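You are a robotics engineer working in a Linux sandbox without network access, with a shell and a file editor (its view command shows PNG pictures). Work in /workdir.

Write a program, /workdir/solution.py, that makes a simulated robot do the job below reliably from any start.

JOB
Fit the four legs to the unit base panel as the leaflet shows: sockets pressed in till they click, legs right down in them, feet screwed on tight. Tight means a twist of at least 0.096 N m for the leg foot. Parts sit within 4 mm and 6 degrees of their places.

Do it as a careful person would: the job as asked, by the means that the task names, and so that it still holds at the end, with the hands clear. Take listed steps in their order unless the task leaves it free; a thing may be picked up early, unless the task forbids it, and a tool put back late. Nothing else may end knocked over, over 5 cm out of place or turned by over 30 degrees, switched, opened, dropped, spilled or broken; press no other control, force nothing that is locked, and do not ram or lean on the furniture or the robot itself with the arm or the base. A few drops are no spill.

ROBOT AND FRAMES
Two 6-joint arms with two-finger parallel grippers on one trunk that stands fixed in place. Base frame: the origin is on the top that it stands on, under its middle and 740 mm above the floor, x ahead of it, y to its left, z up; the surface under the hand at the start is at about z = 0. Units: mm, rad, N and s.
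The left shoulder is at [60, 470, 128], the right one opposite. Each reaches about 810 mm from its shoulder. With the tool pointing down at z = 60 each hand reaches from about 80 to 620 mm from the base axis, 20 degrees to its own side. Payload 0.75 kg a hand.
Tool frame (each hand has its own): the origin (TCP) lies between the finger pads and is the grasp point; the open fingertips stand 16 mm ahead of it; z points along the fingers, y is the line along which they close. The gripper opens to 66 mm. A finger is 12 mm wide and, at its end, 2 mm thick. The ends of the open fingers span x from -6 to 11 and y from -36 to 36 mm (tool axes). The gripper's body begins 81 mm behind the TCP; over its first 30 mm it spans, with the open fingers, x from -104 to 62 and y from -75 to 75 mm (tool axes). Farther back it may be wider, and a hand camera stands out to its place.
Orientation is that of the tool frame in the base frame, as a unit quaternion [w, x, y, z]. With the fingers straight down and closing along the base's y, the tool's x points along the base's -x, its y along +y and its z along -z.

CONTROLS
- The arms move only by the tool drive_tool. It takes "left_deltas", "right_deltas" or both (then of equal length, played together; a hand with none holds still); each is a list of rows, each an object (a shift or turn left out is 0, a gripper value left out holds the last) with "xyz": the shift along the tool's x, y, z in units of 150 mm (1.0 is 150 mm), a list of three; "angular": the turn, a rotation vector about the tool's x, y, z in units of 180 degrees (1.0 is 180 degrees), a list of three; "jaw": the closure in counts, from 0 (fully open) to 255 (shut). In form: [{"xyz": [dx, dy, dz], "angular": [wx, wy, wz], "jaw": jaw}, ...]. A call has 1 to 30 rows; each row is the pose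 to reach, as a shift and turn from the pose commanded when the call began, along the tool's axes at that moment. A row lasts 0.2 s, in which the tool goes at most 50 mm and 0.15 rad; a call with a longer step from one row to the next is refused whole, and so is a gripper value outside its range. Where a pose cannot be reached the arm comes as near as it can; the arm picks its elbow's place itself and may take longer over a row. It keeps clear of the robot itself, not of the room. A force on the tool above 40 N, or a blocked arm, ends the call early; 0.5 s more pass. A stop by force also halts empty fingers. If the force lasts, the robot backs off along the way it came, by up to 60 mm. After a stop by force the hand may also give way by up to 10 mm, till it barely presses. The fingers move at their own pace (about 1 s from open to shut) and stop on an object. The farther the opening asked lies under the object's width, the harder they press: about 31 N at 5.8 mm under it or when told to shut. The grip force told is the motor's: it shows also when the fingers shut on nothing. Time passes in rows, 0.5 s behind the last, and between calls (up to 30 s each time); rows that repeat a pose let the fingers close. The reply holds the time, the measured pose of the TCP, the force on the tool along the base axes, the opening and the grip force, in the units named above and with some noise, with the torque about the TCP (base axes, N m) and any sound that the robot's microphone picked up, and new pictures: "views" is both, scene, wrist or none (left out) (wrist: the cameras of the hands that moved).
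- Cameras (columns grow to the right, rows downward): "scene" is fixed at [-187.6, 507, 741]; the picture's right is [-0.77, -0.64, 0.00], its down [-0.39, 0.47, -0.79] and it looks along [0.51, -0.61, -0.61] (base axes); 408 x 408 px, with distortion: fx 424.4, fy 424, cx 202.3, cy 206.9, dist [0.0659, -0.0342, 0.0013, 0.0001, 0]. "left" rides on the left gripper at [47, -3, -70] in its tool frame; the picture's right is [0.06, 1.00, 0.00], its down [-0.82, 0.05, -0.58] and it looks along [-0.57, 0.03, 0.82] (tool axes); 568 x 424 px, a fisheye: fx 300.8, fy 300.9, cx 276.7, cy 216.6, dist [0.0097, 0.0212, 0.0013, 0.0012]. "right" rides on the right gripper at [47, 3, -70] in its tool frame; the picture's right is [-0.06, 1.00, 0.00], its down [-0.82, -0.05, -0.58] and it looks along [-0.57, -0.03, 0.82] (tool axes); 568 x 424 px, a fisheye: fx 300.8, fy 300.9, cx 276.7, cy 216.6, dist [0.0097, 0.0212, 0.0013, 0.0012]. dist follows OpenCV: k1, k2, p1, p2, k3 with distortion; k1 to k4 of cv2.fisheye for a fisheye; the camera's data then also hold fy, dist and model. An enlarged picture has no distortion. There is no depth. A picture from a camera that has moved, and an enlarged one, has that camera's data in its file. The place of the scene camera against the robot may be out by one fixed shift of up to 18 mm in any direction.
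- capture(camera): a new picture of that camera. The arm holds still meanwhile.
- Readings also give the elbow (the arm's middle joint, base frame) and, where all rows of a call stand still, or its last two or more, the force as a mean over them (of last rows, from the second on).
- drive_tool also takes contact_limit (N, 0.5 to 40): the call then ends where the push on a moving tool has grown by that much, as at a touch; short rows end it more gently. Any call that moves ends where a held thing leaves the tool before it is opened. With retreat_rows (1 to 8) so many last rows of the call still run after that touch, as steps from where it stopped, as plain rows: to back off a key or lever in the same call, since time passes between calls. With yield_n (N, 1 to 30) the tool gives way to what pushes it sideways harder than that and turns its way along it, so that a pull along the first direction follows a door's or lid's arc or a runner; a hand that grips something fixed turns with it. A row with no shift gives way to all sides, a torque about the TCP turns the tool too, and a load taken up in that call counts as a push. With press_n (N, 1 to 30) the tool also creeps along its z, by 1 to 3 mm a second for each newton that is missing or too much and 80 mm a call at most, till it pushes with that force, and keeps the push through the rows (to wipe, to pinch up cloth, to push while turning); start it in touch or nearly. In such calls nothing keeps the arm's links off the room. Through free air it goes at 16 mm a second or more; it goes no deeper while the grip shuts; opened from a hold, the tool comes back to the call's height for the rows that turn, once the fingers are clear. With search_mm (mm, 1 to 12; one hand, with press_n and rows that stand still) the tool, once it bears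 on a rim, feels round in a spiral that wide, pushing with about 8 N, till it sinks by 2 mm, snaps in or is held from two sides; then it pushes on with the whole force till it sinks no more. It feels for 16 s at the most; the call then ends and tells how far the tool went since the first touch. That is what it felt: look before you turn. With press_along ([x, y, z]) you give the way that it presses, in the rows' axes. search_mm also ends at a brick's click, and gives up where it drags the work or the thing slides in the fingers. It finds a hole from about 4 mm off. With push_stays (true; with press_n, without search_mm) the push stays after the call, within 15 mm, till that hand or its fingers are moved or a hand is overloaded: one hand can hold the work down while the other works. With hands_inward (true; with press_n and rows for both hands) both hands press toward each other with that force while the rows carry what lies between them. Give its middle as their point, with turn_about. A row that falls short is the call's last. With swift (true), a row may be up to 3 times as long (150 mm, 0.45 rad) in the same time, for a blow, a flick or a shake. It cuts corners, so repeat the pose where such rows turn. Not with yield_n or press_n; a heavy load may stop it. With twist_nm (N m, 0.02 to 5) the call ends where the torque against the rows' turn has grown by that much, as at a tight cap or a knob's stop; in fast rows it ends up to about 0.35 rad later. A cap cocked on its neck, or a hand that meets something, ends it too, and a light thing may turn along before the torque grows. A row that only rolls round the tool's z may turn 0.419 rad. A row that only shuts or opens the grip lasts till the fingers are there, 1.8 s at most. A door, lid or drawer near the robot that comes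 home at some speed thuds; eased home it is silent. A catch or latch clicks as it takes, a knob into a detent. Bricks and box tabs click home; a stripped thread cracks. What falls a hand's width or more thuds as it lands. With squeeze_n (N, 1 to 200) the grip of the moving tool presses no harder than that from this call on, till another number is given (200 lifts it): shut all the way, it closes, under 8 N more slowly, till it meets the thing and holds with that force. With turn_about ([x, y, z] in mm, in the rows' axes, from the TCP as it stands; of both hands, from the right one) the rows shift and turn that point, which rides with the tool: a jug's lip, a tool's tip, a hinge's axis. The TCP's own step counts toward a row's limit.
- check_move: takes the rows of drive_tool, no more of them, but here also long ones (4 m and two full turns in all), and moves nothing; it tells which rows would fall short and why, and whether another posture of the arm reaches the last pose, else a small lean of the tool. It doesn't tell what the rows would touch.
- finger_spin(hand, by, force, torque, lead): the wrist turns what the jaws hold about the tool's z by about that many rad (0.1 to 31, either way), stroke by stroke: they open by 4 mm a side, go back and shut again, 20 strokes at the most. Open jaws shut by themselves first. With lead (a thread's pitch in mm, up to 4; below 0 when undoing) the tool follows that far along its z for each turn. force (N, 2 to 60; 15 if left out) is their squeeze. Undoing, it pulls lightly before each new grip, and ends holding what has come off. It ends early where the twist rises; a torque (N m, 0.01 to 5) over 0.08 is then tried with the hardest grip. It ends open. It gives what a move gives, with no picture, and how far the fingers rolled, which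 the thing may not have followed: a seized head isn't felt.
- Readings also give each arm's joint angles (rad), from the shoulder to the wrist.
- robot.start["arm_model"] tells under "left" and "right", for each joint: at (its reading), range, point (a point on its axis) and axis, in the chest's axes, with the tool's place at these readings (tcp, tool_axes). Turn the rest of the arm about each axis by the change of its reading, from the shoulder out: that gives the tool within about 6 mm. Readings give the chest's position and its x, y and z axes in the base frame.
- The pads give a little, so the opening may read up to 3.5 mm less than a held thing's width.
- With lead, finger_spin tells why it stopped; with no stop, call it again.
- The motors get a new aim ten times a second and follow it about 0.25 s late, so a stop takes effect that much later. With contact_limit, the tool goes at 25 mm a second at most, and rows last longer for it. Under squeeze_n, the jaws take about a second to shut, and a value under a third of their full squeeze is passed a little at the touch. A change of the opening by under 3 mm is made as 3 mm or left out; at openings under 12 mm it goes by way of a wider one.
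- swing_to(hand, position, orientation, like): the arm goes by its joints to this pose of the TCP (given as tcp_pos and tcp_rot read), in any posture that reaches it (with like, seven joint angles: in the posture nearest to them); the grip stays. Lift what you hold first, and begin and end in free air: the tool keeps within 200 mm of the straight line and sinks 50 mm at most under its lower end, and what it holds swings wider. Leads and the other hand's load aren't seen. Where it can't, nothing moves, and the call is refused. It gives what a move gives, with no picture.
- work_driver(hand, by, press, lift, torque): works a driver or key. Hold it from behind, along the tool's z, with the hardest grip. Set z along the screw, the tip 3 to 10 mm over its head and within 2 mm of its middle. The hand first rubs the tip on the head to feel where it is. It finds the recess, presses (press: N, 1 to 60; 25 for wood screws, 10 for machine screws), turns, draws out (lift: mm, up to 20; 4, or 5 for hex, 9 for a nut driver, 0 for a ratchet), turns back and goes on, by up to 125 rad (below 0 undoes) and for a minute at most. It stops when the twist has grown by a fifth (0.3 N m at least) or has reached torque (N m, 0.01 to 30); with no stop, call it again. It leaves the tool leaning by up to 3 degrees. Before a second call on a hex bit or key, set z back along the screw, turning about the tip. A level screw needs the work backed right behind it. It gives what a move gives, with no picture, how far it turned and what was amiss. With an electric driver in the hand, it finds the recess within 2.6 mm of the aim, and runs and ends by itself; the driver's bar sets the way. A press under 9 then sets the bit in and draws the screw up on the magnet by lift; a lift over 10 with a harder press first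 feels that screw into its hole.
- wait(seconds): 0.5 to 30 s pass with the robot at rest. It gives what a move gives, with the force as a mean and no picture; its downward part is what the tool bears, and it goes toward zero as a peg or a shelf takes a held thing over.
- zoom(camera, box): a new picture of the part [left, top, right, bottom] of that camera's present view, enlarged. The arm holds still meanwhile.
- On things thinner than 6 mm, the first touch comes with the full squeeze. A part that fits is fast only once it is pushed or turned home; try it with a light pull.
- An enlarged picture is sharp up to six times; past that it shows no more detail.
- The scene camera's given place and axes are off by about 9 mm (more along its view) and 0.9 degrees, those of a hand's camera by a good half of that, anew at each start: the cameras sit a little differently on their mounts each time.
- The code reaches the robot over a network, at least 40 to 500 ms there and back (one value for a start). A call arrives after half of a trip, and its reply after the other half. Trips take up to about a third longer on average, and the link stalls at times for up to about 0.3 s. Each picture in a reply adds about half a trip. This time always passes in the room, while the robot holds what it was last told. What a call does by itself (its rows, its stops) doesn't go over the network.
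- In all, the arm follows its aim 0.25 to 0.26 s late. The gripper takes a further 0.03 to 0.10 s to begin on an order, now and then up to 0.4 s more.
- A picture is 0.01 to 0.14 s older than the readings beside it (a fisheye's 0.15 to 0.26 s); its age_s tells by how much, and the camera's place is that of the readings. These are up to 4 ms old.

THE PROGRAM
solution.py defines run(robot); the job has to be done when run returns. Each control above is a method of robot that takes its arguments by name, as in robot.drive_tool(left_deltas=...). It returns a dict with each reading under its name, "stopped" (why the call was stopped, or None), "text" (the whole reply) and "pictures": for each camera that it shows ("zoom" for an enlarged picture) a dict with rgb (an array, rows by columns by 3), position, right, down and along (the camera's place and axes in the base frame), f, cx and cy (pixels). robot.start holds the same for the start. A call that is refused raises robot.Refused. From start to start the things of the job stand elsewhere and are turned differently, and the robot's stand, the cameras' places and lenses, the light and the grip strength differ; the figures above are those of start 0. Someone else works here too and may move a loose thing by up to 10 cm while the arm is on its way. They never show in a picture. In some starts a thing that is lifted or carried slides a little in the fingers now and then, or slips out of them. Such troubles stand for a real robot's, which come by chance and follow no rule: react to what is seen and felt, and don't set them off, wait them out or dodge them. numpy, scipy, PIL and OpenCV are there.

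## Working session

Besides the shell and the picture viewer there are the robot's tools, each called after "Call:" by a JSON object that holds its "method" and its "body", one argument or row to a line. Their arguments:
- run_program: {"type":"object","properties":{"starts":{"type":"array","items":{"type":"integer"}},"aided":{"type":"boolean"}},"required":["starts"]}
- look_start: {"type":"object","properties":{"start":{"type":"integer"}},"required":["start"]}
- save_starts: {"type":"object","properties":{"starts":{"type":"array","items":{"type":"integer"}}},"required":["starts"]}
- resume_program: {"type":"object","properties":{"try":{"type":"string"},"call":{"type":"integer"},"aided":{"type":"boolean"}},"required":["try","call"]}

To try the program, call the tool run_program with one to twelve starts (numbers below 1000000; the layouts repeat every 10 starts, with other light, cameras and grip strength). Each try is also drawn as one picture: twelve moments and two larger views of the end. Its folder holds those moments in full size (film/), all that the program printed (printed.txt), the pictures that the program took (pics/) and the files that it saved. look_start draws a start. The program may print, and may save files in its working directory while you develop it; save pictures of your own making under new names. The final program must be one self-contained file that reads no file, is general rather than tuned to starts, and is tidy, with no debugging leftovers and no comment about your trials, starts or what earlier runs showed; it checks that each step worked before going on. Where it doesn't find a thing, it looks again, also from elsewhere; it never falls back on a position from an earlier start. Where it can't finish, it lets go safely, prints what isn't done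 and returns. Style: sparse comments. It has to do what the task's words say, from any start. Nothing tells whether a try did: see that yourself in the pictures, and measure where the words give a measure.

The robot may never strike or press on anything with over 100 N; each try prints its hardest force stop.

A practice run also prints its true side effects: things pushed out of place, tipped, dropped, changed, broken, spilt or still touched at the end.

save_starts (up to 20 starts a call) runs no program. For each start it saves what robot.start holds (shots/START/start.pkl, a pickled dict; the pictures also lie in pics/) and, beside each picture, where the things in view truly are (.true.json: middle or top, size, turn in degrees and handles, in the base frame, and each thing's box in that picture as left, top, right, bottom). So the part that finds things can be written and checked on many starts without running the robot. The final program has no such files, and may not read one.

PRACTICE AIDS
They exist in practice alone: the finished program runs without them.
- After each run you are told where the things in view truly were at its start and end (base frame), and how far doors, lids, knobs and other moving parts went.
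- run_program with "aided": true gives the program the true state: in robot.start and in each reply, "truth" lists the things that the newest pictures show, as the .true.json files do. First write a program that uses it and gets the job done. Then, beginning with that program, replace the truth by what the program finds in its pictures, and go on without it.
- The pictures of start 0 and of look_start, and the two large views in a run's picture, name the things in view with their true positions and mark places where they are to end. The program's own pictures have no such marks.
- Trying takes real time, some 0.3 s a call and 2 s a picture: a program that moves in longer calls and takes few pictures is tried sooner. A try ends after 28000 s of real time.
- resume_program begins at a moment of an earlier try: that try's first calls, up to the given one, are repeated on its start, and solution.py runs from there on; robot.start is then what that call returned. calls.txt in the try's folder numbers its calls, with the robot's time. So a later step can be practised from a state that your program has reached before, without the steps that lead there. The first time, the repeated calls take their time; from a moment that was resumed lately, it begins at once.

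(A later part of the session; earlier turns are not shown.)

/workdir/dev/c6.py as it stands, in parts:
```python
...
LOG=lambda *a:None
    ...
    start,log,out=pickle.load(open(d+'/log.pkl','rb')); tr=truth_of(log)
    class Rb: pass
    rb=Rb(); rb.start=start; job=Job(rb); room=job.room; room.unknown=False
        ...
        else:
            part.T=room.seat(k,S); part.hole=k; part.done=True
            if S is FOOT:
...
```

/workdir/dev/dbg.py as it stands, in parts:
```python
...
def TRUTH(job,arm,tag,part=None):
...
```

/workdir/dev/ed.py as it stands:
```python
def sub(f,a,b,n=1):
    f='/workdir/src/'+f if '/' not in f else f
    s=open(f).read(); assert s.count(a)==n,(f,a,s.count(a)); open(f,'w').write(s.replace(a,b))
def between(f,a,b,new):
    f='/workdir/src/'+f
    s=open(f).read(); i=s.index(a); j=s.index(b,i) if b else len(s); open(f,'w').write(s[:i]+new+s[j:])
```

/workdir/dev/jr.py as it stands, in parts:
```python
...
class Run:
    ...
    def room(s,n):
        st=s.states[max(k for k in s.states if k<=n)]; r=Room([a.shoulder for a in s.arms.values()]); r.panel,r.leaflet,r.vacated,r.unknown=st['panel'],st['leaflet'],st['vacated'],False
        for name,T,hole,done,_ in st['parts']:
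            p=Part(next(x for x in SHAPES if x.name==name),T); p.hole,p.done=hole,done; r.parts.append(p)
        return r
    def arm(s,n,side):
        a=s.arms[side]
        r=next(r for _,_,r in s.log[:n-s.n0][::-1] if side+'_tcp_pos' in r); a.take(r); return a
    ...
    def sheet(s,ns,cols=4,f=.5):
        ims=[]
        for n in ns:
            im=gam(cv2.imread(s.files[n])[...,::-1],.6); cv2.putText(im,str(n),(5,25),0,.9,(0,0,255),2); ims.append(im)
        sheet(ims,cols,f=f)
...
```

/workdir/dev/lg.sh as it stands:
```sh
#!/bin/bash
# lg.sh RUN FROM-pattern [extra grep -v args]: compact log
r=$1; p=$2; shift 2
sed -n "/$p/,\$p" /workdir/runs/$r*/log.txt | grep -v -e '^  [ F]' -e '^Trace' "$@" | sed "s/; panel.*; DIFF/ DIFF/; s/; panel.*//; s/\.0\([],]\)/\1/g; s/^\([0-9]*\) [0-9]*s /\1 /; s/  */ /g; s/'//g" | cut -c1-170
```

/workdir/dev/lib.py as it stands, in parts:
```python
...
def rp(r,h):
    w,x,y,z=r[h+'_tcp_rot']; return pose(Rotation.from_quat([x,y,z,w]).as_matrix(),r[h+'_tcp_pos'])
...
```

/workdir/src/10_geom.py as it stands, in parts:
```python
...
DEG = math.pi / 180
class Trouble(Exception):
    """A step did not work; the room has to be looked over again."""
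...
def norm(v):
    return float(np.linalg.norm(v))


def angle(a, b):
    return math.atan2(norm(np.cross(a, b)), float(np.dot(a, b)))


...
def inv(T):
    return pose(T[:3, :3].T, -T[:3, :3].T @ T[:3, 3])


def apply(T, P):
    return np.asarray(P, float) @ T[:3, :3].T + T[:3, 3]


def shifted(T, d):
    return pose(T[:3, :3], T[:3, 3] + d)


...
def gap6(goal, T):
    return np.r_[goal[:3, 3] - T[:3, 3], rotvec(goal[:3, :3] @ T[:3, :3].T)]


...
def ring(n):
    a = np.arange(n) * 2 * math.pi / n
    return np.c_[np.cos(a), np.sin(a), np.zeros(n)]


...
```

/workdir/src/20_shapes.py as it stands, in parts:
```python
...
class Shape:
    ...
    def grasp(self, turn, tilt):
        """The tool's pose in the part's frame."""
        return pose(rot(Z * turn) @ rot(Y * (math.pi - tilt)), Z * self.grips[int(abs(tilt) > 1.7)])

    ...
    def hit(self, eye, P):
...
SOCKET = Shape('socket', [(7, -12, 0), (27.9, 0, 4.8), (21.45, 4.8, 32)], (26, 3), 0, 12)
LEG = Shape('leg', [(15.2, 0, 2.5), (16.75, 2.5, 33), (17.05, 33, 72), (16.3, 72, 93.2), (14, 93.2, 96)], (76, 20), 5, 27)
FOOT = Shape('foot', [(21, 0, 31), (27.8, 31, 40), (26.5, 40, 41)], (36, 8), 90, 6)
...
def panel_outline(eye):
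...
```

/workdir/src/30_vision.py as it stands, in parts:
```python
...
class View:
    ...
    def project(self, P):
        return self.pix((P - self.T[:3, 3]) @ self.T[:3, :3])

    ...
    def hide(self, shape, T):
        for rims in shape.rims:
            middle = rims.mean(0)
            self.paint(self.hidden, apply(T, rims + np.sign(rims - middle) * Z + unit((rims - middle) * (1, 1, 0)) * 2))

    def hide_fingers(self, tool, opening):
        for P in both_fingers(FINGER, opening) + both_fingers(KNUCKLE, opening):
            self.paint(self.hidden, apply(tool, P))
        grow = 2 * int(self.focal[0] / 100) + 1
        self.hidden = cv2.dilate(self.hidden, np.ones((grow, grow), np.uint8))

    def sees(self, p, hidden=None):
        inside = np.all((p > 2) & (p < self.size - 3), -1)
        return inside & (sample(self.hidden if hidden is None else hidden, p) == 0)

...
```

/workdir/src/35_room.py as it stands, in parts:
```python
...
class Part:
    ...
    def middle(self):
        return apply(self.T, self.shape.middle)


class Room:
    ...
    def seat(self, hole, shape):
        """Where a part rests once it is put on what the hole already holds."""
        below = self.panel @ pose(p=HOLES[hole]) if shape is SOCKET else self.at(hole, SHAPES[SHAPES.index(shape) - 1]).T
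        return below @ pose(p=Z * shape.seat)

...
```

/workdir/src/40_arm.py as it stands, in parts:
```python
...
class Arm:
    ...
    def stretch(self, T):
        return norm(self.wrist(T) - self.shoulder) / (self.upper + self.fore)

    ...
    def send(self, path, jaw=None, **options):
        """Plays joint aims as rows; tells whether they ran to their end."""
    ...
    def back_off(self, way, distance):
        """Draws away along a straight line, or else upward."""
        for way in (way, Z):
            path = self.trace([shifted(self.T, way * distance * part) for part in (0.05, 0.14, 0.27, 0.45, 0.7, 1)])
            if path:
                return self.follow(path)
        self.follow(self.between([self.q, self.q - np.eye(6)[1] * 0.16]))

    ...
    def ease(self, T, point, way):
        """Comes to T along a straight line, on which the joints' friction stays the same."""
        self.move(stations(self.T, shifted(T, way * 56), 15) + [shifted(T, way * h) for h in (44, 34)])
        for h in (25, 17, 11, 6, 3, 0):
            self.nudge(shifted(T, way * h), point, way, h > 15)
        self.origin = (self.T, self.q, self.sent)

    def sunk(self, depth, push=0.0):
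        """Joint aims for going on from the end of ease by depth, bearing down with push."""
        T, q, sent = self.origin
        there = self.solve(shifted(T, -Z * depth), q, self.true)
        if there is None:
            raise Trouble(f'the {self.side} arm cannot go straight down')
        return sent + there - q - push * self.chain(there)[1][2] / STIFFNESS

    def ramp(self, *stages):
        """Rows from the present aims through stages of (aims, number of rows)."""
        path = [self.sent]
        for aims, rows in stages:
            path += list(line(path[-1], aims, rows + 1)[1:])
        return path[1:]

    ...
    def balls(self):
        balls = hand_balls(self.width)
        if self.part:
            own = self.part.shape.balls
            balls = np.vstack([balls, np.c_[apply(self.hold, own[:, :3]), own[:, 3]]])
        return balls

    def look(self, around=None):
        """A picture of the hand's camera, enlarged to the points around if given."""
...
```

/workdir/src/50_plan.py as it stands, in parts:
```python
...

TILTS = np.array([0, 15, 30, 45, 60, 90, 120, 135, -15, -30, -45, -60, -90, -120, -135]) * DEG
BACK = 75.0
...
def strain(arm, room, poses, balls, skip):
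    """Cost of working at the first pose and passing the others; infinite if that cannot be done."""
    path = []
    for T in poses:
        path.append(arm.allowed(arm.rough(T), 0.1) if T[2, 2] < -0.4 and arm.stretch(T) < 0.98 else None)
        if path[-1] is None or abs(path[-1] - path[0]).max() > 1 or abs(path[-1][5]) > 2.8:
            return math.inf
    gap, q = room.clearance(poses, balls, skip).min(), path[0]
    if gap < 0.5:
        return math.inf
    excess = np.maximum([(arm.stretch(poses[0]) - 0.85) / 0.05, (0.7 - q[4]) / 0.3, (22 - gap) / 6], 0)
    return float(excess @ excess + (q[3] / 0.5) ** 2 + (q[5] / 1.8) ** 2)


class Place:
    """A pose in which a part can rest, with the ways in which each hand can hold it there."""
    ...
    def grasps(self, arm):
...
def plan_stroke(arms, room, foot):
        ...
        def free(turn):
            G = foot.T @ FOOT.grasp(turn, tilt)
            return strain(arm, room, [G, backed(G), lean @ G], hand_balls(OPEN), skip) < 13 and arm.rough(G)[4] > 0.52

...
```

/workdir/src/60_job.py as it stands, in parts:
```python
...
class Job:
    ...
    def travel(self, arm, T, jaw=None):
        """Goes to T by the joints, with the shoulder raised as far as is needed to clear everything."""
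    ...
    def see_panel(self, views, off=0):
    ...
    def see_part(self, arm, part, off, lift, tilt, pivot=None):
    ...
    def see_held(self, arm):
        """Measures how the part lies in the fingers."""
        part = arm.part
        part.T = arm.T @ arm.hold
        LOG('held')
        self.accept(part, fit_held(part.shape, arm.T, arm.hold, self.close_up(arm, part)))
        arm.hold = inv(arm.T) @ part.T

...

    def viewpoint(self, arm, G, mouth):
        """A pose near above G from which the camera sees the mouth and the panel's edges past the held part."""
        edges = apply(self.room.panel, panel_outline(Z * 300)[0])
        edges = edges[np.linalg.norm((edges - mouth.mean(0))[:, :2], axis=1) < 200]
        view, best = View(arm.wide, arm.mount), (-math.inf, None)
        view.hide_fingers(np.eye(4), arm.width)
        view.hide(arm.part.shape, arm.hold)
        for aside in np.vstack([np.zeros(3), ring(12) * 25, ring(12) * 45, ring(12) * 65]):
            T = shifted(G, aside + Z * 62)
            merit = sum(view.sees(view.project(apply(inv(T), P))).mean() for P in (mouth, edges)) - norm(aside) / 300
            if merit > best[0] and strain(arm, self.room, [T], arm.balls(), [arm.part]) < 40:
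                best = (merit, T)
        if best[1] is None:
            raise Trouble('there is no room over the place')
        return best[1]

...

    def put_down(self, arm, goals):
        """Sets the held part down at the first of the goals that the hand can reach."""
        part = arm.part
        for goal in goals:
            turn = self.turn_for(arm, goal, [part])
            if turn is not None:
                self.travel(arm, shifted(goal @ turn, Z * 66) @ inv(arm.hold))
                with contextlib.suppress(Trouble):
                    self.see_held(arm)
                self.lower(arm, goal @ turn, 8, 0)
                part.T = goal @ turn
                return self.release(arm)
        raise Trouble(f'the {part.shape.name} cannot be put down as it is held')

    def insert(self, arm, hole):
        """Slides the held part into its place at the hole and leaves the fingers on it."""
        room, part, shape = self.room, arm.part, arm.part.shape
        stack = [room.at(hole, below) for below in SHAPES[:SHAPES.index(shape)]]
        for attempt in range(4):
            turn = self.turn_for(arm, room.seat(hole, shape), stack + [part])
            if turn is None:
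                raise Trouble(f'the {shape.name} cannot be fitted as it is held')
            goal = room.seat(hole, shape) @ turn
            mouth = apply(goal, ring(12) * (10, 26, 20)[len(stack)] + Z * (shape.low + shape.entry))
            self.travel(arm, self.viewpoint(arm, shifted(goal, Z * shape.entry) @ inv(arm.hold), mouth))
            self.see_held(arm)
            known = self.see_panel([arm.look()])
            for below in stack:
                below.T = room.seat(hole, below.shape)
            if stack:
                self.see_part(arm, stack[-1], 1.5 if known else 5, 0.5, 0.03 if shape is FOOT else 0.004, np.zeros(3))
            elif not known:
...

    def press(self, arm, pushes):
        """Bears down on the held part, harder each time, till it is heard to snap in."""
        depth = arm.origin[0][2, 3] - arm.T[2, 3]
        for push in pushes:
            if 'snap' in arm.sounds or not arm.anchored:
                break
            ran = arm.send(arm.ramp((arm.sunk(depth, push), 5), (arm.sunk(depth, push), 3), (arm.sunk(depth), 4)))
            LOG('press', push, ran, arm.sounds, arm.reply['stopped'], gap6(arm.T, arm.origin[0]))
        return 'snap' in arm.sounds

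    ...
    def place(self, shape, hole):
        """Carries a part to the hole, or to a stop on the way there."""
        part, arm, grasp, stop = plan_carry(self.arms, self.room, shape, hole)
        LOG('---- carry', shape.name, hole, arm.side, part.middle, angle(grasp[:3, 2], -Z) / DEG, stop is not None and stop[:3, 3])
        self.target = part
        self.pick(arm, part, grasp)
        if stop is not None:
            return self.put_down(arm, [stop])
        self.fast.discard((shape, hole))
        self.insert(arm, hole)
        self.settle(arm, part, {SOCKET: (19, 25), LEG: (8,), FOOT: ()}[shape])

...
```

Call:
{"method": "run_program", "body": {
  "starts": [27,25,28,29],
  "aided": true
}}

```text
start 27: the program ran to its end; ended at 1705 s after 1191 calls; force stops 0; side effects: none; picture: runs/027_start27/film.png
truly, at the start (base frame, mm): unit leg middle [61.0, -328.0, 48.0], turned -172.0 degrees; unit leg middle [269.0, -408.0, 48.0], turned 168.0 degrees; unit leg middle [384.0, -418.0, 48.0], turned -102.0 degrees; unit leg middle [439.0, -407.0, 48.0], turned -96.0 degrees; leg socket middle [372.0, 222.0, 28.0], turned -90.0 degrees; leg foot middle [241.0, -530.0, 21.0], turned 90.0 degrees; leg socket middle [372.0, 138.0, 28.0], turned -90.0 degrees; leg foot middle [152.0, -230.0, 21.0], turned -56.0 degrees; leg socket middle [164.0, 198.0, 22.0], turned 167.0 degrees; leg foot middle [487.0, -497.0, 21.0], turned -47.0 degrees; leg socket middle [288.0, 138.0, 28.0], turned -90.0 degrees; leg foot middle [350.0, -642.0, 21.0], turned 95.0 degrees; unit base panel middle [350.0, -150.0, 9.0], turned -90.0 degrees; leaflet middle [634.0, -107.0, 133.0], turned -95.0 degrees
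truly, at the end (base frame, mm): unit leg middle [268.0, -282.0, 71.0], turned 23.0 degrees; unit leg middle [428.0, -288.0, 71.0], turned 69.0 degrees; unit leg middle [438.0, -8.0, 71.0], turned 121.0 degrees; unit leg middle [277.0, -2.0, 71.0], turned -141.0 degrees; leg socket middle [278.0, -2.0, 28.0], turned -118.0 degrees; leg foot middle [268.0, -282.0, 122.0], turned 47.0 degrees; leg socket middle [438.0, -8.0, 28.0], turned -106.0 degrees; leg foot middle [428.0, -288.0, 122.0], turned 155.0 degrees; leg socket middle [267.0, -282.0, 28.0], turned -73.0 degrees; leg foot middle [438.0, -8.0, 122.0], turned -174.0 degrees; leg socket middle [427.0, -288.0, 28.0], turned -158.0 degrees; leg foot middle [277.0, -2.0, 122.0], turned 83.0 degrees; unit base panel middle [353.0, -145.0, 9.0], turned -92.0 degrees
All sockets, legs and feet are fitted.

start 25: the program ran to its end; ended at 2220 s after 1804 calls; force stops 1, the hardest at 40 N; side effects: none; picture: runs/027_start25/film.png
truly, at the start (base frame, mm): unit leg middle [125.0, -312.0, 48.0], turned 107.0 degrees; unit leg middle [292.0, -416.0, 48.0], turned 36.0 degrees; unit leg middle [436.0, -423.0, 48.0], turned -101.0 degrees; unit leg middle [668.0, -377.0, 48.0], turned 80.0 degrees; leg socket middle [580.0, 241.0, 22.0], turned -153.0 degrees; leg foot middle [238.0, -519.0, 21.0], turned 58.0 degrees; leg socket middle [490.0, 144.0, 22.0], turned 72.0 degrees; leg foot middle [379.0, -631.0, 21.0], turned -54.0 degrees; leg socket middle [458.0, 333.0, 22.0], turned -174.0 degrees; leg foot middle [516.0, -536.0, 21.0], turned 61.0 degrees; leg socket middle [338.0, 138.0, 28.0], turned -90.0 degrees; leg foot middle [751.0, -400.0, 21.0], turned 142.0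 degrees; unit base panel middle [400.0, -150.0, 9.0], turned -90.0 degrees; leaflet middle [704.0, -60.0, 133.0], turned -94.0 degrees
truly, at the end (base frame, mm): unit leg middle [315.0, -298.0, 71.0], turned 174.0 degrees; unit leg middle [324.0, -17.0, 71.0], turned -152.0 degrees; unit leg middle [474.0, -303.0, 71.0], turned 162.0 degrees; unit leg middle [484.0, -23.0, 71.0], turned -51.0 degrees; leg socket middle [484.0, -23.0, 28.0], turned 165.0 degrees; leg foot middle [474.0, -303.0, 122.0], turned -57.0 degrees; leg socket middle [474.0, -303.0, 28.0], turned -10.0 degrees; leg foot middle [324.0, -17.0, 122.0], turned 146.0 degrees; leg socket middle [314.0, -297.0, 28.0], turned 134.0 degrees; leg foot middle [484.0, -23.0, 122.0], turned -67.0 degrees; leg socket middle [324.0, -18.0, 28.0], turned -110.0 degrees; leg foot middle [315.0, -298.0, 122.0], turned 61.0 degrees; unit base panel middle [399.0, -160.0, 9.0], turned -92.0 degrees
Trouble: the leg cannot be fitted as it is held
Trouble: the leg cannot be fitted as it is held
Trouble: the right arm was stopped: stopped in row 7 (right hand): the force on the tool passed its limit at 40 N (the readings are from after the stop); the commanded pose is now the measured one
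Trouble: a leg is not where it was
All sockets, legs and feet are fitted.

start 28: the program ran to its end; ended at 1724 s after 1321 calls; force stops 0; side effects: none; picture: runs/027_start28/film.png
truly, at the start (base frame, mm): unit leg middle [215.0, -415.0, 48.0], turned -108.0 degrees; unit leg middle [367.0, -423.0, 48.0], turned -151.0 degrees; unit leg middle [435.0, -379.0, 48.0], turned -87.0 degrees; unit leg middle [520.0, -400.0, 48.0], turned -100.0 degrees; leg socket middle [425.0, 283.0, 23.0], turned 25.0 degrees; leg foot middle [233.0, -506.0, 21.0], turned -119.0 degrees; leg socket middle [486.0, 182.0, 22.0], turned -68.0 degrees; leg foot middle [576.0, -613.0, 21.0], turned -146.0 degrees; leg socket middle [271.0, 225.0, 22.0], turned -172.0 degrees; leg foot middle [480.0, -520.0, 21.0], turned -7.0 degrees; leg socket middle [338.0, 138.0, 28.0], turned -90.0 degrees; leg foot middle [221.0, -599.0, 21.0], turned 70.0 degrees; unit base panel middle [400.0, -150.0, 9.0], turned -90.0 degrees
truly, at the end (base frame, mm): unit leg middle [319.0, -300.0, 71.0], turned -55.0 degrees; unit leg middle [486.0, -24.0, 71.0], turned 62.0 degrees; unit leg middle [480.0, -304.0, 71.0], turned 119.0 degrees; unit leg middle [326.0, -20.0, 71.0], turned 58.0 degrees; leg socket middle [479.0, -304.0, 28.0], turned -149.0 degrees; leg foot middle [319.0, -300.0, 122.0], turned 180.0 degrees; leg socket middle [486.0, -24.0, 28.0], turned -110.0 degrees; leg foot middle [326.0, -20.0, 122.0], turned 41.0 degrees; leg socket middle [319.0, -300.0, 28.0], turned 23.0 degrees; leg foot middle [486.0, -24.0, 122.0], turned -20.0 degrees; leg socket middle [326.0, -20.0, 28.0], turned -110.0 degrees; leg foot middle [480.0, -304.0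, 122.0], turned -34.0 degrees; unit base panel middle [403.0, -162.0, 9.0], turned -91.0 degrees
All sockets, legs and feet are fitted.

start 29: the program ran to its end; ended at 1800 s after 1254 calls; force stops 0; side effects: none; picture: runs/027_start29/film.png
truly, at the start (base frame, mm): unit leg middle [285.0, -426.0, 48.0], turned -65.0 degrees; unit leg middle [350.0, -430.0, 48.0], turned -62.0 degrees; unit leg middle [433.0, -450.0, 48.0], turned 100.0 degrees; unit leg middle [420.0, -389.0, 48.0], turned -63.0 degrees; leg socket middle [424.0, 291.0, 22.0], turned -125.0 degrees; leg foot middle [211.0, -461.0, 21.0], turned 87.0 degrees; leg socket middle [491.0, 138.0, 22.0], turned -7.0 degrees; leg foot middle [156.0, -269.0, 21.0], turned 154.0 degrees; leg socket middle [227.0, 113.0, 22.0], turned 84.0 degrees; leg foot middle [531.0, -490.0, 21.0], turned -36.0 degrees; leg socket middle [338.0, 138.0, 28.0], turned -90.0 degrees; leg foot middle [705.0, -453.0, 21.0], turned 65.0 degrees; unit base panel middle [400.0, -150.0, 9.0], turned -90.0 degrees
truly, at the end (base frame, mm): unit leg middle [471.0, -291.0, 71.0], turned -163.0 degrees; unit leg middle [317.0, -7.0, 71.0], turned 95.0 degrees; unit leg middle [477.0, -11.0, 71.0], turned -146.0 degrees; unit leg middle [311.0, -287.0, 71.0], turned -146.0 degrees; leg socket middle [311.0, -287.0, 28.0], turned 61.0 degrees; leg foot middle [471.0, -291.0, 122.0], turned -80.0 degrees; leg socket middle [471.0, -291.0, 28.0], turned -126.0 degrees; leg foot middle [317.0, -7.0, 122.0], turned -178.0 degrees; leg socket middle [477.0, -11.0, 28.0], turned 42.0 degrees; leg foot middle [477.0, -11.0, 122.0], turned -167.0 degrees; leg socket middle [317.0, -7.0, 28.0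], turned -106.0 degrees; leg foot middle [311.0, -287.0, 122.0], turned -43.0 degrees; unit base panel middle [394.0, -149.0, 9.0], turned -91.0 degrees
All sockets, legs and feet are fitted.
```

```bash
cd /workdir; python3 dev/dg.py 027
```

```text
== 027_start25 ['1803', '2216s']
   382 #### trouble the leg cannot be fitted as it is held
   521 #### trouble the leg cannot be fitted as it is held
   662 ! row 7 (right hand): the force on the tool passed its limit at 40 N (the readings are from after the sto
   662 #### trouble the right arm was stopped: row 7 (right hand): the force on the tool passed its limit at 40 
   1354 #### trouble a leg is not where it was
   carries 18 | 3r t44 s110 n12 k1 short=1 T 0.35/46 | 1r t20 s160 n9 k1 short=0 T 0.26/29 | 2r t0 s190 n7 k1 short=1 T 0.18/27 | 0r t0 s190 n7 k1 short=1 T 0.52/50
   weak 326:leg 128/0.66, 1354:leg 0/0.00
== 027_start27 ['1190', '1699s']
   carries 12 | 3r t37 s120 n11 k1 short=0 T 0.41/46 | 1r t0 s190 n7 k1 short=1 T 0.24/37 | 2r t0 s190 n7 k1 short=-1 T 0.70/68 | 0r t0 s190 n7 k1 short=1 T 0.35/38
   weak 296:leg 140/0.74
   moved 271:held socket 3mm 8deg
== 027_start28 ['1320', '1718s']
   carries 14 | 3r t44 s110 n12 k1 short=0 T 0.42/47 | 1r t30 s160 n9 k1 short=0 T 0.26/37 | 2r t0 s190 n8 k2 short=-1 T 0.27/47 | 0r t0 s190 n7 k1 short=1 T 0.50/50
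   weak 334:leg 145/0.72, 526:foot 61/0.62
   moved 181:socket 2mm 6deg
== 027_start29 ['1253', '1794s']
   carries 14 | 3r t44 s110 n12 k1 short=1 T 0.49/42 | 1r t20 s160 n9 k1 short=0 T 0.36/34 | 2r t0 s190 n7 k1 short=0 T 0.40/41 | 0r t0 s190 n7 k1 short=1 T 0.15/31
   weak 316:leg 127/0.66
   moved 192:held socket 9mm 2deg
```

```bash
cd /workdir; dev/lg.sh 027_start25 'carry leg' -e ' sunk' -e ' held$' -e ' at ' -e ' thread' | head -62 | cut -c1-150; dev/lg.sh 027_start25 '^13[2-5][0-9] ' -e ' sunk' -e ' held$' -e ' at ' | head -10 | cut -c1-150
```

```text
323 ---- carry leg 3 right [ 674.6 -374. 48.8] 30.00 False
326 see leg 128 0.66 [ 0.2 0.3 0.4 0.2 -0.2 -0. ]
337 see leg 137 0.96 [ 0.7 -0.5 0.4 -0.6 -0.1 0. ]
340 see leg 144 0.89 [-0.2 -0.3 -2.9 0.1 -0. -0. ]
341 panel 58 1.00 [-0.9 2.5 0. -0.1 0. -0.2]
342 see socket 99 1.00 [ 0.6 0.7 -0.1 -0. -0. -0. ]
349 over [ 1. -0.3 0.9 0. 0.1 -0.3]
350 truth over leg [477, -3, 101] y116 t0; socket [478, -4, 28] y176 t0
358 see leg 81 0.96 [ 0. 1.1 0.3 0.5 0.5 -0. ]
362 see leg 143 0.91 [ 2.9 3.4 0.7 2.8 -3. 0. ]
363 panel 57 1.00 [-0.7 -0.1 0. -0.1 0. 0. ]
364 see socket 96 1.00 [ 0.4 0.6 -0.1 -0. -0. -0. ]
371 over [ 0.9 -0.2 -2.6 0.3 -0.1 -0.4]
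372 truth over leg [476, -3, 104] y121 t0; socket [477, -4, 28] y176 t0
381 see leg 77 0.99 [ 0. 0.7 -0.2 0.2 0.2 -0. ]
386 see leg 149 0.99 [ 1.8 1.4 -0.5 2.9 -3.2 0. ]
393 over [ 0.1 0.1 -0.1 0.2 -0.1 -0. ]
394 truth over leg [397, -144, 73] y116 t1
459 panel 781 0.75 [ 0.1 0.5 0. 0.2 0.2 -0.1]
459 STOCK 12 panel [ 402.2 -143.1 0.3] leaflet True s0+ s1+ s2+ s3+ l(443,-422,48|0) l(298,-415,49|0) f(387,-629,21|0) f(523,-534,19|0) f(245,-518,20|
459 ---- carry leg 3 right [ 403.1 -142. 66.5] 30.00 False
463 see leg 178 0.92 [-0.4 -1.1 0.9 -0.3 -0.4 0. ]
474 see leg 152 0.93 [ 1.4 1.2 -0. 0. -0.1 -0. ]
477 see leg 141 0.91 [ 0.3 0.8 -4.3 1.5 -1. 0. ]
478 panel 57 1.00 [ 0.7 -0.8 0. -0.1 0. 0.1]
479 see socket 96 1.00 [-0.1 0.5 0.3 -0.1 -0. -0. ]
486 over [ 0. 0.3 0.1 -0.3 0.3 0.1]
487 truth over leg [478, -4, 101] y128 t1; socket [477, -4, 28] y176 t0
496 see leg 78 0.99 [ 0.9 0.6 -0. -0.2 -0.3 0. ]
500 see leg 139 0.89 [ 2.4 2.5 3.4 2.7 -2.6 -0. ]
501 panel 55 1.00 [-1. -1. 0. -0.1 0. -0. ]
502 see socket 91 1.00 [ 0. 0.5 0.1 -0.1 -0. -0. ]
509 over [ 0.1 -1.6 0.3 -0.3 0.1 0. ]
510 truth over leg [477, -3, 101] y128 t1; socket [476, -6, 28] y176 t0
520 see leg 72 1.00 [ 0.8 0.7 -0.4 0. -0.1 -0.1]
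525 see leg 145 1.00 [ 2.2 1.6 -0.3 2.6 -2.9 0. ]
532 over [-0.5 0.2 -0.2 -0.3 -0.1 0.1]
533 truth over leg [398, -146, 73] y123 t1
598 panel 493 0.80 [-0.2 2.1 -0.6 -0.1 -0.4 -0.1]
598 STOCK 12 panel [ 401.6 -142.7 0.3] leaflet True s0+ s1+ s2+ s3+ l(443,-422,48|0) l(299,-415,48|0) f(386,-629,19|1) f(522,-534,20|0) f(245,-518,20|
598 ---- carry leg 3 right [ 403.9 -143.3 66. ] 30.00 False
602 see leg 180 0.93 [-1.4 -1.7 1.6 -0.3 0. -0. ]
613 see leg 159 0.93 [ 1.6 1.2 -0.4 -0. -0.1 0. ]
616 see leg 151 0.89 [ 0.1 0.7 0.8 0.1 0.1 -0. ]
617 panel 57 1.00 [-0.4 -2.1 -0. -0. 0. -0. ]
618 see socket 98 1.00 [-0. 0.2 0.6 0.1 0. -0. ]
625 over [-0.2 -1. -2.9 -0.4 0.6 -0.2]
626 truth over leg [475, -5, 104] y133 t1; socket [476, -6, 28] y176 t0
633 see leg 103 0.93 [ 2.4 3.4 0.5 2.7 -2.1 0. ]
637 see leg 148 0.91 [ 0.2 0.2 0.1 0.1 -0. 0. ]
638 panel 60 1.00 [ 0.1 -0.4 0. -0.1 0. -0. ]
639 see socket 105 0.99 [-0.1 0.3 0.8 0.1 0. 0. ]
646 over [ 0.3 -0.3 -1.2 -0.1 0.2 0.2]
647 truth over leg [475, -6, 103] y132 t1; socket [476, -6, 28] y176 t0
655 see leg 79 0.90 [ 0.6 -0. 0.2 -0.2 -0.3 -0. ]
659 see leg 140 0.93 [ 3.7 4.3 2.2 4.1 -3.7 0.1]
660 panel 69 1.00 [-0.8 -0.6 -0. 0. -0. 0. ]
661 see socket 114 1.00 [0.1 0.3 0.3 0.1 0. 0. ]
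667 see leg 149 0.98 [-0.8 -0.8 -0.5 0. -0.1 -0.1]
674 over [ 0.2 -0.4 0. -0.1 -0.1 -0. ]
675 truth over leg [395, -147, 73] y126 t0
740 panel 597 0.67 [-0.1 0.1 -0.3 -0.4 0.1 -0.1]
1329 ! drive_tool stopped in row 3 (right hand): the torque grew by the amount asked; the commanded pose is now the measured one
1330 stroke 1.08 [ 1.3 -0.7 -13. ] True 0.26 q6 29 F1 -0.5 [ 4.2 -6.2 1.5]
1334 truth stroke foot [324, -18, 122] y146 t0; leg [324, -18, 71] y-152 t0; socket [324, -19, 28] y-110 t0 DIFF 298
1334 ---- carry foot 2 right [ 245.1 -518. 20.5] 15.00 False
1338 see foot 80 0.89 [ 0.4 -0.2 -0. -0. 0. 0. ]
1349 see foot 67 0.91 [-0.1 0.1 0.7 -0.1 0. -0. ]
1352 see foot 67 0.91 [ 0.8 0.2 0.1 0. -0. -0. ]
1353 panel 69 0.66 [ 4.3 -0.1 0.1 0. -0. -1.1]
1354 see leg 0 0.00 [-0.1 -0. -0. 0. -0.2 0. ]
1354 #### trouble a leg is not where it was
```

```bash
cd /workdir; sed -n '/^349 /,/^363 /p;/^371 /,/^382 /p;/^486 /,/^497 /p;/^625 /,/^633 /p;/^661 /,/^663 /p' runs/027_start25/log.txt | grep -e sunk -e '!' | awk '{printf "%s:%s/%s ",$1,$4,$5}'; echo;  dev/lg.sh 027_start25 '^740 ' -e ' held$' -e ' at ' -e ' thread' | head -22 | cut -c1-150; for r in 027_start27 027_start28 027_start29 025_start20 025_start24; do sed -n '/carry leg/,/carry foot/p' runs/$r/log.txt | grep -e sunk -e 'carry leg' | awk '$3=="sunk"{printf "%s/%s ",$4,$5} $3!="sunk"{printf "| "}'; echo; done
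```

```text
351:0/23.91 352:0/21.63 353:3/18.04 354:6/11.29 355:6/10.29 356:9/7.07 373:0/28.21 374:0/26.63 375:3/22.32 376:3/19.13 377:6/16.54 378:9/9.59 379:9/5.79 488:0/23.89 489:0/17.19 490:0/15.83 491:3/10.92 492:3/10.90 493:6/6.90 494:9/3.71 511:0/25.18 512:0/25.33 513:3/23.52 514:6/21.01 515:9/15.53 516:9/10.72 517:9/6.64 518:9/4.45 534:0/1.17 535:0/1.09 627:0/29.47 627:0/29.47 628:0/26.89 628:0/26.89 629:3/26.94 629:3/26.94 630:6/26.35 630:6/26.35 631:9/25.53 631:9/25.53 648:0/24.89 649:0/24.19 650:3/22.85 651:6/21.24 652:9/15.13 653:9/13.17 662:drive_tool/stopped 662:drive_tool/stopped 676:0/1.28 676:0/1.28 677:0/1.19 677:0/1.19 769:0/28.96 769:0/28.96 770:3/28.89 770:3/28.89 771:6/28.36 771:6/28.36 772:9/28.14 772:9/28.14 789:0/23.76 789:0/23.76 790:0/17.14 790:0/17.14 791:0/10.34 791:0/10.34 792:0/3.63 792:0/3.63 793:0/2.04 793:0/2.04 794:3/2.08 794:3/2.08 795:6/1.88 795:6/1.88 796:9/1.79 796:9/1.79 830:0/25.55 830:0/25.55 831:0/22.87 831:0/22.87 832:3/19.86 832:3/19.86 833:6/17.39 833:6/17.39 834:9/12.32 834:9/12.32 835:9/5.31 835:9/5.31 836:9/2.22 836:9/2.22 837:9/2.12 837:9/2.12 871:0/25.66 871:0/25.66 872:3/17.49 872:3/17.49 873:3/10.08 873:3/10.08 874:3/2.28 874:3/2.28 875:3/0.98 875:3/0.98 910:0/21.72 910:0/21.72 911:0/12.79 911:0/12.79 912:0/4.07 912:0/4.07 913:0/0.89 913:0/0.89 947:0/1.79 947:0/1.79 948:0/1.73 948:0/1.73 949:3/1.54 949:3/1.54 950:6/1.42 950:6/1.42 951:9/1.41 951:9/1.41 1145:drive_tool/stopped 1145:drive_tool/stopped 1179:0/3.59 1179:0/3.59 1180:0/1.81 1180:0/1.81 1181:3/1.75 1181:3/1.75 1182:6/1.65 1182:6/1.65 1183:9/1.62 1183:9/1.62 1329:drive_tool/stopped 1329:drive_tool/stopped 1367:0/0.45 1367:0/0.45 1368:0/0.35 1368:0/0.35 1460:0/4.99 1460:0/4.99 1461:0/2.32 1461:0/2.32 1462:0/1.29 1462:0/1.29 1463:3/0.41 1463:3/0.41 1582:drive_tool/stopped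 1582:drive_tool/stopped 1616:0/1.31 1616:0/1.31 1617:0/1.18 1617:0/1.18 1736:drive_tool/stopped 1736:drive_tool/stopped 
740 panel 597 0.67 [-0.1 0.1 -0.3 -0.4 0.1 -0.1]
740 STOCK 12 panel [ 400.4 -145.8 0.2] leaflet True s0+ s1+ s2+ s3+ l(443,-421,48|0) l(298,-415,48|0) f(386,-629,19|1) f(522,-533,20|0) f(245,-518,20|
740 ---- carry leg 3 right [ 401. -144.6 66.1] 30.00 False
744 see leg 175 0.91 [-0.9 -1. 1.7 -0.1 0.2 -0. ]
755 see leg 156 0.93 [ 2. 1.6 0.1 0. -0. 0. ]
758 see leg 153 0.93 [-0.3 0. 0.4 -1.1 1.1 -0. ]
759 panel 58 1.00 [ 1.1 1.3 0. 0. -0. -0.3]
760 see socket 74 0.80 [ 0.1 -0. 0.2 0.1 0. 0. ]
767 over [-0.3 0.1 -0.4 -0.2 -0. 0.3]
768 truth over leg [477, -7, 100] y135 t2; socket [475, -7, 28] y176 t0
769 sunk 0 28.96
770 sunk 3 28.89
771 sunk 6 28.36
772 sunk 9 28.14
774 see leg 104 0.91 [-0.2 -0.4 0.1 0.1 -0. 0.2]
778 see leg 136 0.95 [ 1.1 1.2 -0.2 1.9 -1.7 0. ]
779 panel 57 1.00 [ 0.2 -0.1 -0. 0. -0. 0.1]
780 see socket 82 0.93 [-0. -0.1 0.3 0.1 0.1 0. ]
787 over [ 0.5 -0.3 0.9 -0.1 0.2 -0.1]
788 truth over leg [476, -6, 99] y134 t1; socket [475, -7, 28] y176 t0
789 sunk 0 23.76
790 sunk 0 17.14
| 0/22.91 0/15.71 0/7.92 0/0.13 | 0/26.68 0/20.19 0/13.31 0/6.21 0/1.43 0/1.42 3/1.39 6/1.27 9/1.07 | 0/25.67 0/21.18 0/16.39 0/11.59 0/7.30 0/2.49 0/2.09 3/1.09 | 0/22.75 0/13.57 0/5.00 0/0.41 
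| 0/25.47 0/24.10 3/21.50 6/16.99 6/14.69 9/10.53 9/9.96 0/21.94 0/16.87 0/12.99 3/4.69 3/0.99 | 0/23.54 0/14.62 0/5.64 0/2.35 0/2.39 3/2.31 6/2.33 9/2.31 | 0/25.91 0/16.34 0/7.52 0/1.23 0/1.13 | 0/21.86 0/12.73 0/3.56 0/1.00 
| 0/26.35 0/25.48 3/14.31 3/6.13 3/0.42 | 0/24.97 0/15.96 0/7.84 0/1.25 0/1.15 | 0/25.62 0/21.34 0/19.04 3/15.04 6/11.16 9/4.44 9/2.34 | 0/22.99 0/13.67 0/3.96 0/1.38 0/1.38 3/1.40 6/1.30 9/1.30 
| 0/27.97 3/18.98 3/8.88 3/0.69 | 0/24.97 0/20.27 0/15.67 0/11.47 0/7.57 3/0.69 | 0/28.09 0/24.60 3/13.50 3/4.41 3/0.61 | 0/22.45 0/12.68 0/4.28 0/1.87 0/1.87 3/1.77 6/1.77 9/1.67 
| 0/27.95 0/24.85 3/19.65 3/16.96 6/8.77 6/1.09 | 0/28.81 3/25.22 6/21.65 9/15.57 9/12.66 0/25.02 0/17.02 0/9.03 0/1.62 0/0.32 | 0/24.19 0/21.29 3/16.99 3/14.88 6/12.59 9/8.39 9/4.01 9/2.71 | 0/22.47 0/13.68 0/4.57 0/1.37 0/1.27 3/1.26 6/1.16 
```

```bash
cd /workdir; cat > dev/k1.py <<'E'
exec(open('/workdir/dev/jr.py').read())
R=Run('027_start25')
for n in (349,371,646,661,662):
    a=R.arm(n,'right'); print(n,a.q,round(a.stretch(a.T),3),a.T[:3,3],angle(a.T[:3,2],-Z)/DEG,a.reply['right_wrist_force'])
a=R.arm(349,'right'); T0=a.T
for n in range(351,357):
    a=R.arm(n,'right'); print(n,gap6(a.T,T0)*[1,1,1,57,57,57],a.reply['right_wrist_force'])
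R.sheet([1352,1353,1354],3,f=.7)
E
python3 dev/k1.py
```

```text
349 [0.83 0.66 0.99 0.   1.   0.08] 0.925 [482.22  -1.13 130.66] 29.816441493456477 [19.2, 21.2, 3.6]
371 [ 0.82  0.73  0.83  0.05  1.17 -0.03] 0.952 [481.58  -0.53 133.84] 25.217536947847407 [0.5, 0.9, -3.6]
646 [ 0.82  0.67  0.95  0.03  1.07 -0.02] 0.932 [478.85  -5.22 132.11] 27.209591356929703 [20.5, 22.5, 4.6]
661 [ 0.94  0.65  0.82 -0.02  1.24  0.11] 0.953 [423.15  29.16 181.29] 26.547369605241407 [0.6, 1.3, -6.5]
662 [ 0.82  0.82  0.59  0.05  1.41 -0.02] 0.983 [479.14  -4.64 150.94] 20.379049659150297 [-20.4, -21.2, -9.6]
351 [ 0.43 -0.12 -6.18  0.17 -0.2   0.19] [18.5, 20.4, 5.1]
352 [ 0.2  -0.19 -8.47  0.21 -0.3   0.2 ] [13.4, 14.5, 4.7]
353 [ -0.21  -1.34 -12.06   0.11  -0.34   0.2 ] [8.4, 9.3, 1.0]
354 [ -1.48  -3.21 -18.81  -0.25   0.05   0.04] [10.3, 11.2, 4.3]
355 [ -1.59  -3.1  -19.81  -0.25   0.05   0.05] [7.4, 7.7, 6.5]
356 [ -1.99  -3.88 -23.03  -0.29   0.16   0.08] [7.3, 8.5, 8.5]
```

View /workdir/v/z.png

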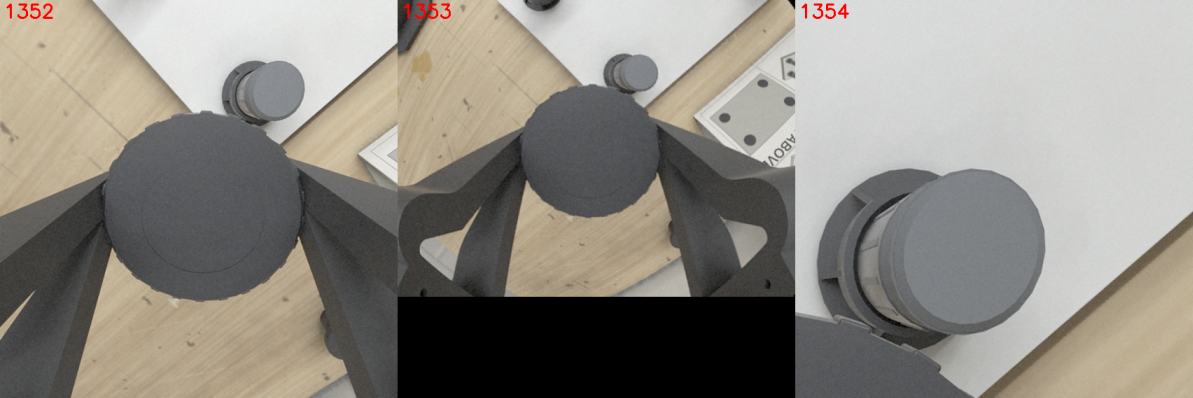

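```bash
cd /workdir; cat > dev/k1.py <<'E'
exec(open('/workdir/dev/jr.py').read())
D=[]
for r in ('027_start25','027_start27','027_start28','027_start29','025_start20','024_start6'):
    R=Run(r)
    for name,kw,rep in R.log:
        for side in ('left','right'):
            if side+'_deltas' in kw: D.append((R.arms[side].stretch(rp(rep,side)),norm(rep[side+'_wrist_force'])))
D=np.array(D)
for a in np.arange(.8,1,.02):
    m=(D[:,0]>a)&(D[:,0]<=a+.02)
    if m.any(): print('%.2f'%a,m.sum(),np.percentile(D[m,1],[50,90,100]).round(0),end=' | ')
print()
R=Run('027_start25'); room=R.room(459); arm=R.arms['right']; seat=Place(room,LEG,room.seat(3,LEG),[p for p in room.parts if p.hole==3])
print({round(t/DEG):(round(c,1),round(arm.stretch(seat.T@LEG.grasp(u,t)),3)) for t,(c,u) in seat.grasps(arm).items()})
for p in room.parts:
    if p.shape is LEG: print(p.middle.round(),{round(t/DEG):round(c,1) for t,(c,u) in Place(room,LEG,p.T,[p]).grasps(arm).items() if 0<=t<1.2})
E
python3 dev/k1.py; grep -h -B1 'truth placed leg' runs/02[457]*/log.txt | grep 'see leg' | sed 's/.*\[//' | awk '{printf "%s ",$3}'
```

```text
0.80 119 [ 8. 20. 28.] | 0.82 422 [10. 19. 31.] | 0.84 383 [11. 21. 30.] | 0.86 343 [17. 23. 27.] | 0.88 354 [16. 25. 27.] | 0.90 648 [18. 27. 35.] | 0.92 828 [23. 30. 34.] | 0.94 598 [14. 30. 36.] | 0.96 580 [17. 31. 37.] | 0.98 28 [26. 34. 36.] | 
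{30: (np.float64(2.2), 0.914), 45: (np.float64(2.0), 0.835), 60: (np.float64(8.9), 0.887), -30: (np.float64(7.0), 0.928), -45: (np.float64(6.9), 0.894), -60: (np.float64(13.2), 0.887)}
[ 444. -422.   48.] {0: np.float64(0.0), 15: np.float64(0.1), 30: np.float64(1.7), 45: np.float64(4.0), 60: np.float64(6.3)}
[ 298. -415.   49.] {0: np.float64(0.0), 15: np.float64(0.1), 30: np.float64(3.1), 45: np.float64(4.1), 60: np.float64(5.4)}
[ 132. -313.   48.] {0: np.float64(2.2), 15: np.float64(2.5), 30: np.float64(3.1), 45: np.float64(4.2), 60: np.float64(11.6)}
[ 403. -142.   66.] {0: np.float64(0.0), 15: np.float64(0.1), 30: np.float64(0.8), 45: np.float64(4.6), 60: np.float64(7.0)}
1. 2.2 2.8 3. 1. 1.9 2.4 3. 1.2 2.2 2.7 3.2 2.1 2.3 2.6 2.8 2.3 3.3 2.9 2.8 1.4 1.8 2.6 3.4 1.7 2.7 2.8 3.1 3.1 3.4 2.6 2.8 1.6 2.9 3.2 2.2 1.8 3.5 2.9 2.9 1.5 2.6 3.2 3.2 
```

```bash
cd /workdir; python3 - <<'E'
exec(open('/workdir/dev/ed.py').read())
F='50_plan.py'
sub(F,"[0, 15, 30, 45, 60, 90, 120, 135,","[0, 15, 30, 37, 45, 60, 90, 120, 135,")
sub(F,"(arm.stretch(poses[0]) - 0.85) / 0.05","(arm.stretch(poses[0]) - 0.85) / 0.04")
sub(F,"skip) < 13 and","skip) < 15 and")
F='60_job.py'
between(F,"    def viewpoint(","    def put_down(",'''    def viewpoint(self, arm, G, mouth, taker):
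        """A pose near above G from which the camera sees the panel's edges and the taker's mouth, clear of other parts."""
        room = self.room
        edges = apply(room.panel, panel_outline(Z * 300)[0])
        edges = edges[np.linalg.norm((edges - mouth.mean(0))[:, :2], axis=1) < 200]
        others = [p for p in room.parts if p.hole is not None and p is not taker]
        view, best = View(arm.wide, arm.mount), (-math.inf, None)
        view.hide_fingers(np.eye(4), arm.width)
        view.hide(arm.part.shape, arm.hold)
        for aside in np.vstack([np.zeros(3), ring(12) * 25, ring(12) * 45, ring(12) * 65]):
            T, merit = shifted(G, aside + Z * 62), -norm(aside) / 300
            for P in (mouth, edges):
                clear = view.sees(view.project(apply(inv(T), P)))
                for other in others:
                    clear &= ~other.shape.hit(apply(inv(other.T) @ T, arm.mount[:3, 3]), apply(inv(other.T), P))
                merit += clear.mean()
            if merit > best[0] and strain(arm, room, [T], arm.balls(), [arm.part]) < 40:
                best = (merit, T)
        if best[1] is None:
            raise Trouble('there is no room over the place')
        return best[1]

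    def lower(self, arm, goal, above, most, inside=0.0):
        """Brings the held part down on the goal from that height and gives the height that is left.

        Where it sticks it is pushed with up to most, but only lightly once it is under the height inside.
        """
        def height():
            return (arm.T @ arm.hold)[2, 3] - goal[2, 3]

        arm.ease(shifted(goal, Z * above) @ inv(arm.hold), apply(arm.hold, Z * arm.part.shape.low), Z)
        LOG('over', gap6(shifted(goal, Z * above), arm.T @ arm.hold))
        TRUTH(self, arm, 'over')
        start, push, arm.sounds = height(), 0, ''
        while height() > min(most, 1.2) and push <= most and 'snap' not in arm.sounds:
            before = height()
            if not arm.send(arm.ramp((arm.sunk(start - max(before - 9, -2), push), 3))):
                break
            LOG('sunk', push, height())
            if before - height() < np.clip(before / 2, 0.5, 2.5):
                push += 3 if height() > inside or not push else math.inf
        return height()

''')
between(F,"            mouth = apply(goal","    def press(self",'''            mouth = apply(goal, ring(12) * (10, 26, 18)[len(stack)] + Z * (shape.low + shape.entry))
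            self.travel(arm, self.viewpoint(arm, shifted(goal, Z * shape.entry) @ inv(arm.hold), mouth, stack and stack[-1]))
            self.see_held(arm)
            known = self.see_panel([arm.look()])
            for below in stack:
                below.T = room.seat(hole, below.shape)
            if stack:
                self.see_part(arm, stack[-1], 1.5 if known else 5, 0.5, 0.03 if shape is FOOT else 0.004, np.zeros(3))
            elif not known:
                raise Trouble('the panel is not where it was')
            goal = room.seat(hole, shape) @ turn
            # A leg that is well inside its socket sinks home once it is let go.
            inside = shape.entry - 8 if shape is LEG else 0
            height = self.lower(arm, goal, shape.entry + 4, 9, inside)
            if arm.width < 15:
                raise Trouble(f'the {shape.name} slipped out')
            if height > 3 and 'snap' not in arm.sounds:
                self.see_held(arm)
                height = part.T[2, 3] - goal[2, 3]
            if height < max(3.5, inside) or 'snap' in arm.sounds:
                part.T, part.hole = room.seat(hole, shape), hole
                return
            arm.back_off(Z, 60)
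        raise Trouble(f'the {shape.name} does not go in')

''')
sub(F,"{SOCKET: (19, 25), LEG: (8,), FOOT: ()}[shape]","(19, 25) if shape is SOCKET else ()")
E
sed -i 's/part.T=room.seat(k,S); part.hole=k; part.done=True/part.T=room.seat(k,S); part.hole=k; job.fast.add((S,k))/' dev/c6.py
(python3 dev/c6.py 0,5 > /tmp/a.txt &  python3 dev/c6.py 5,10 > /tmp/b.txt; wait); cat /tmp/a.txt /tmp/b.txt | sed 's/>\[[^]]*\]/>/g' | cut -c1-330
```

```text
Traceback (most recent call last):
  File "/workdir/dev/c6.py", line 6, in <module>
    rb=Rb(); rb.start=start; job=Job(rb); room=job.room; room.unknown=False
                                 ~~~^^^^
  File "/workdir/src/60_job.py", line 25, in __init__
    self.troubles = (Trouble, robot.Refused, np.linalg.LinAlgError)
                              ^^^^^^^^^^^^^
AttributeError: 'Rb' object has no attribute 'Refused'
Traceback (most recent call last):
  File "/workdir/dev/c6.py", line 6, in <module>
    rb=Rb(); rb.start=start; job=Job(rb); room=job.room; room.unknown=False
                                 ~~~^^^^
  File "/workdir/src/60_job.py", line 25, in __init__
    self.troubles = (Trouble, robot.Refused, np.linalg.LinAlgError)
                              ^^^^^^^^^^^^^
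AttributeError: 'Rb' object has no attribute 'Refused'
```

```bash
cd /workdir; sed -i 's/    class Rb: pass/    class Rb: Refused=KeyError/' dev/c6.py
(python3 dev/c6.py 0,5 > /tmp/a.txt &  python3 dev/c6.py 5,10 > /tmp/b.txt; wait); cat /tmp/a.txt /tmp/b.txt | sed 's/>\[[^]]*\]/>/g; s/ -/ /g' | cut -c1-330
```

```text
_start2 s3l 30(2) s1l 15(0) s2l 30(1)> s2r 0(1) s0l 37(3)> s0r 0(1) l3r 30(0) l1r 15(0) l2r 0(0) l0r 0(2) f3r 37(3) [r 44 110] f1r 15(0) [r 30 170] f2r 0(0) [r 0 190] f0r 15(0) [r 0 190] 20s
_start3 s3l 30(0) s1l 15(0) s2l 30(1)> s2r 0(1) s0l 37(3)> s0r 0(1) l3r 30(1) l1r 15(0) l2r 0(0) l0r 0(0) f3r 37(1) [r 44 110] f1r 15(0) [r 30 170] f2r 45(3) [r 0 190] f0r 45(3) [r 0 190] 19s
_start6 s3l 15(0) s1l 0(0) s2l 37(6)> s2r 0(0) s0l 30(0)> s0r 15(0) l3r 45(3) l1r 30(1) l2r 15(0) l0r 15(2) f3r 45(3) [l 37 120] f1r 30(2) [l 0 190] f2r 0(0) [r 0 190] f0r 15(0) [r 0 190] 18s
_start7 s3r 37(1) s1l 0(0) s2l 30(1)> s2r 0(0) s0r 45(5) l3r 30(1) l1r 15(0) l2r 0(0) l0r 30(1) f3r 30(3) [r 37 130] f1r 15(0) [r 0 190] f2r 0(0) [r 0 190] f0r 15(0) [r 0 190] 21s
start10 s3l 37(0) s1l 15(0) s2l 37(2)> s2r 0(1) s0l 37(3)> s0r 0(1) l3r 30(1) l1r 15(0) l2r 0(0) l0r 0(0) f3r 37(1) [r 44 110] f1r 15(0) [r 30 170] f2r 0(0) [r 0 190] f0r 0(3) [r 0 190] 19s
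start11 s3l 37(1) s1l 15(0) s2l 37(1)> s2r 0(1) s0l 37(1)> s0r 0(1) l3r 30(2) l1r 15(0) l2r 0(0) l0r 0(0) f3r 37(3) [r 44 110] f1r 15(0) [r 30 170] f2r 0(0) [r 0 190] f0r 45(1) [r 0 190] 19s
start14 s3l 37(1) s1l 15(0) s2l 37(3)> s2r 0(1) s0l 37(4)> s0r 0(1) l3r 30(1) l1r 15(0) l2r 0(0) l0r 0(0) f3r 37(3) [r 44 110] f1r 15(0) [r 20 160] f2r 0(0) [r 0 190] f0r 30(1) [r 0 190] 20s
start15 s3l 30(0) s1l 15(0) s2l 37(3)> s2r 0(1) s0l 37(3)> s0r 0(1) l3r 37(0) l1r 15(0) l2r 0(0) l0r 0(2) f3r 37(3) [r 44 110] f1r 15(0) [r 20 160] f2r 15(0) [r 0 190] f0r 45(4) [r 0 190] 16s
start18 s3l 37(0) s1l 15(0) s2l 37(2)> s2r 0(1) s0l 37(3)> s0r 0(1) l3r 30(1) l1r 15(0) l2r 0(0) l0r 15(2) f3r 30(1) [r 44 110] f1r 15(0) [r 20 160] f2r 0(0) [r 0 190] f0r 30(0) [r 0 190] 19s
start19 s3r 30(0) s1l 15(0) s2l 37(1)> s2r 0(1) s0l 37(1)> s0r 0(1) l3r 37(3) l1r 15(0) l2r 0(0) l0r 0(0) f3r 37(3) [r 44 110] f1r 15(2) [r 30 170] f2r 30(2) [r 0 190] f0r 45(4) [r 0 190] 18s
```

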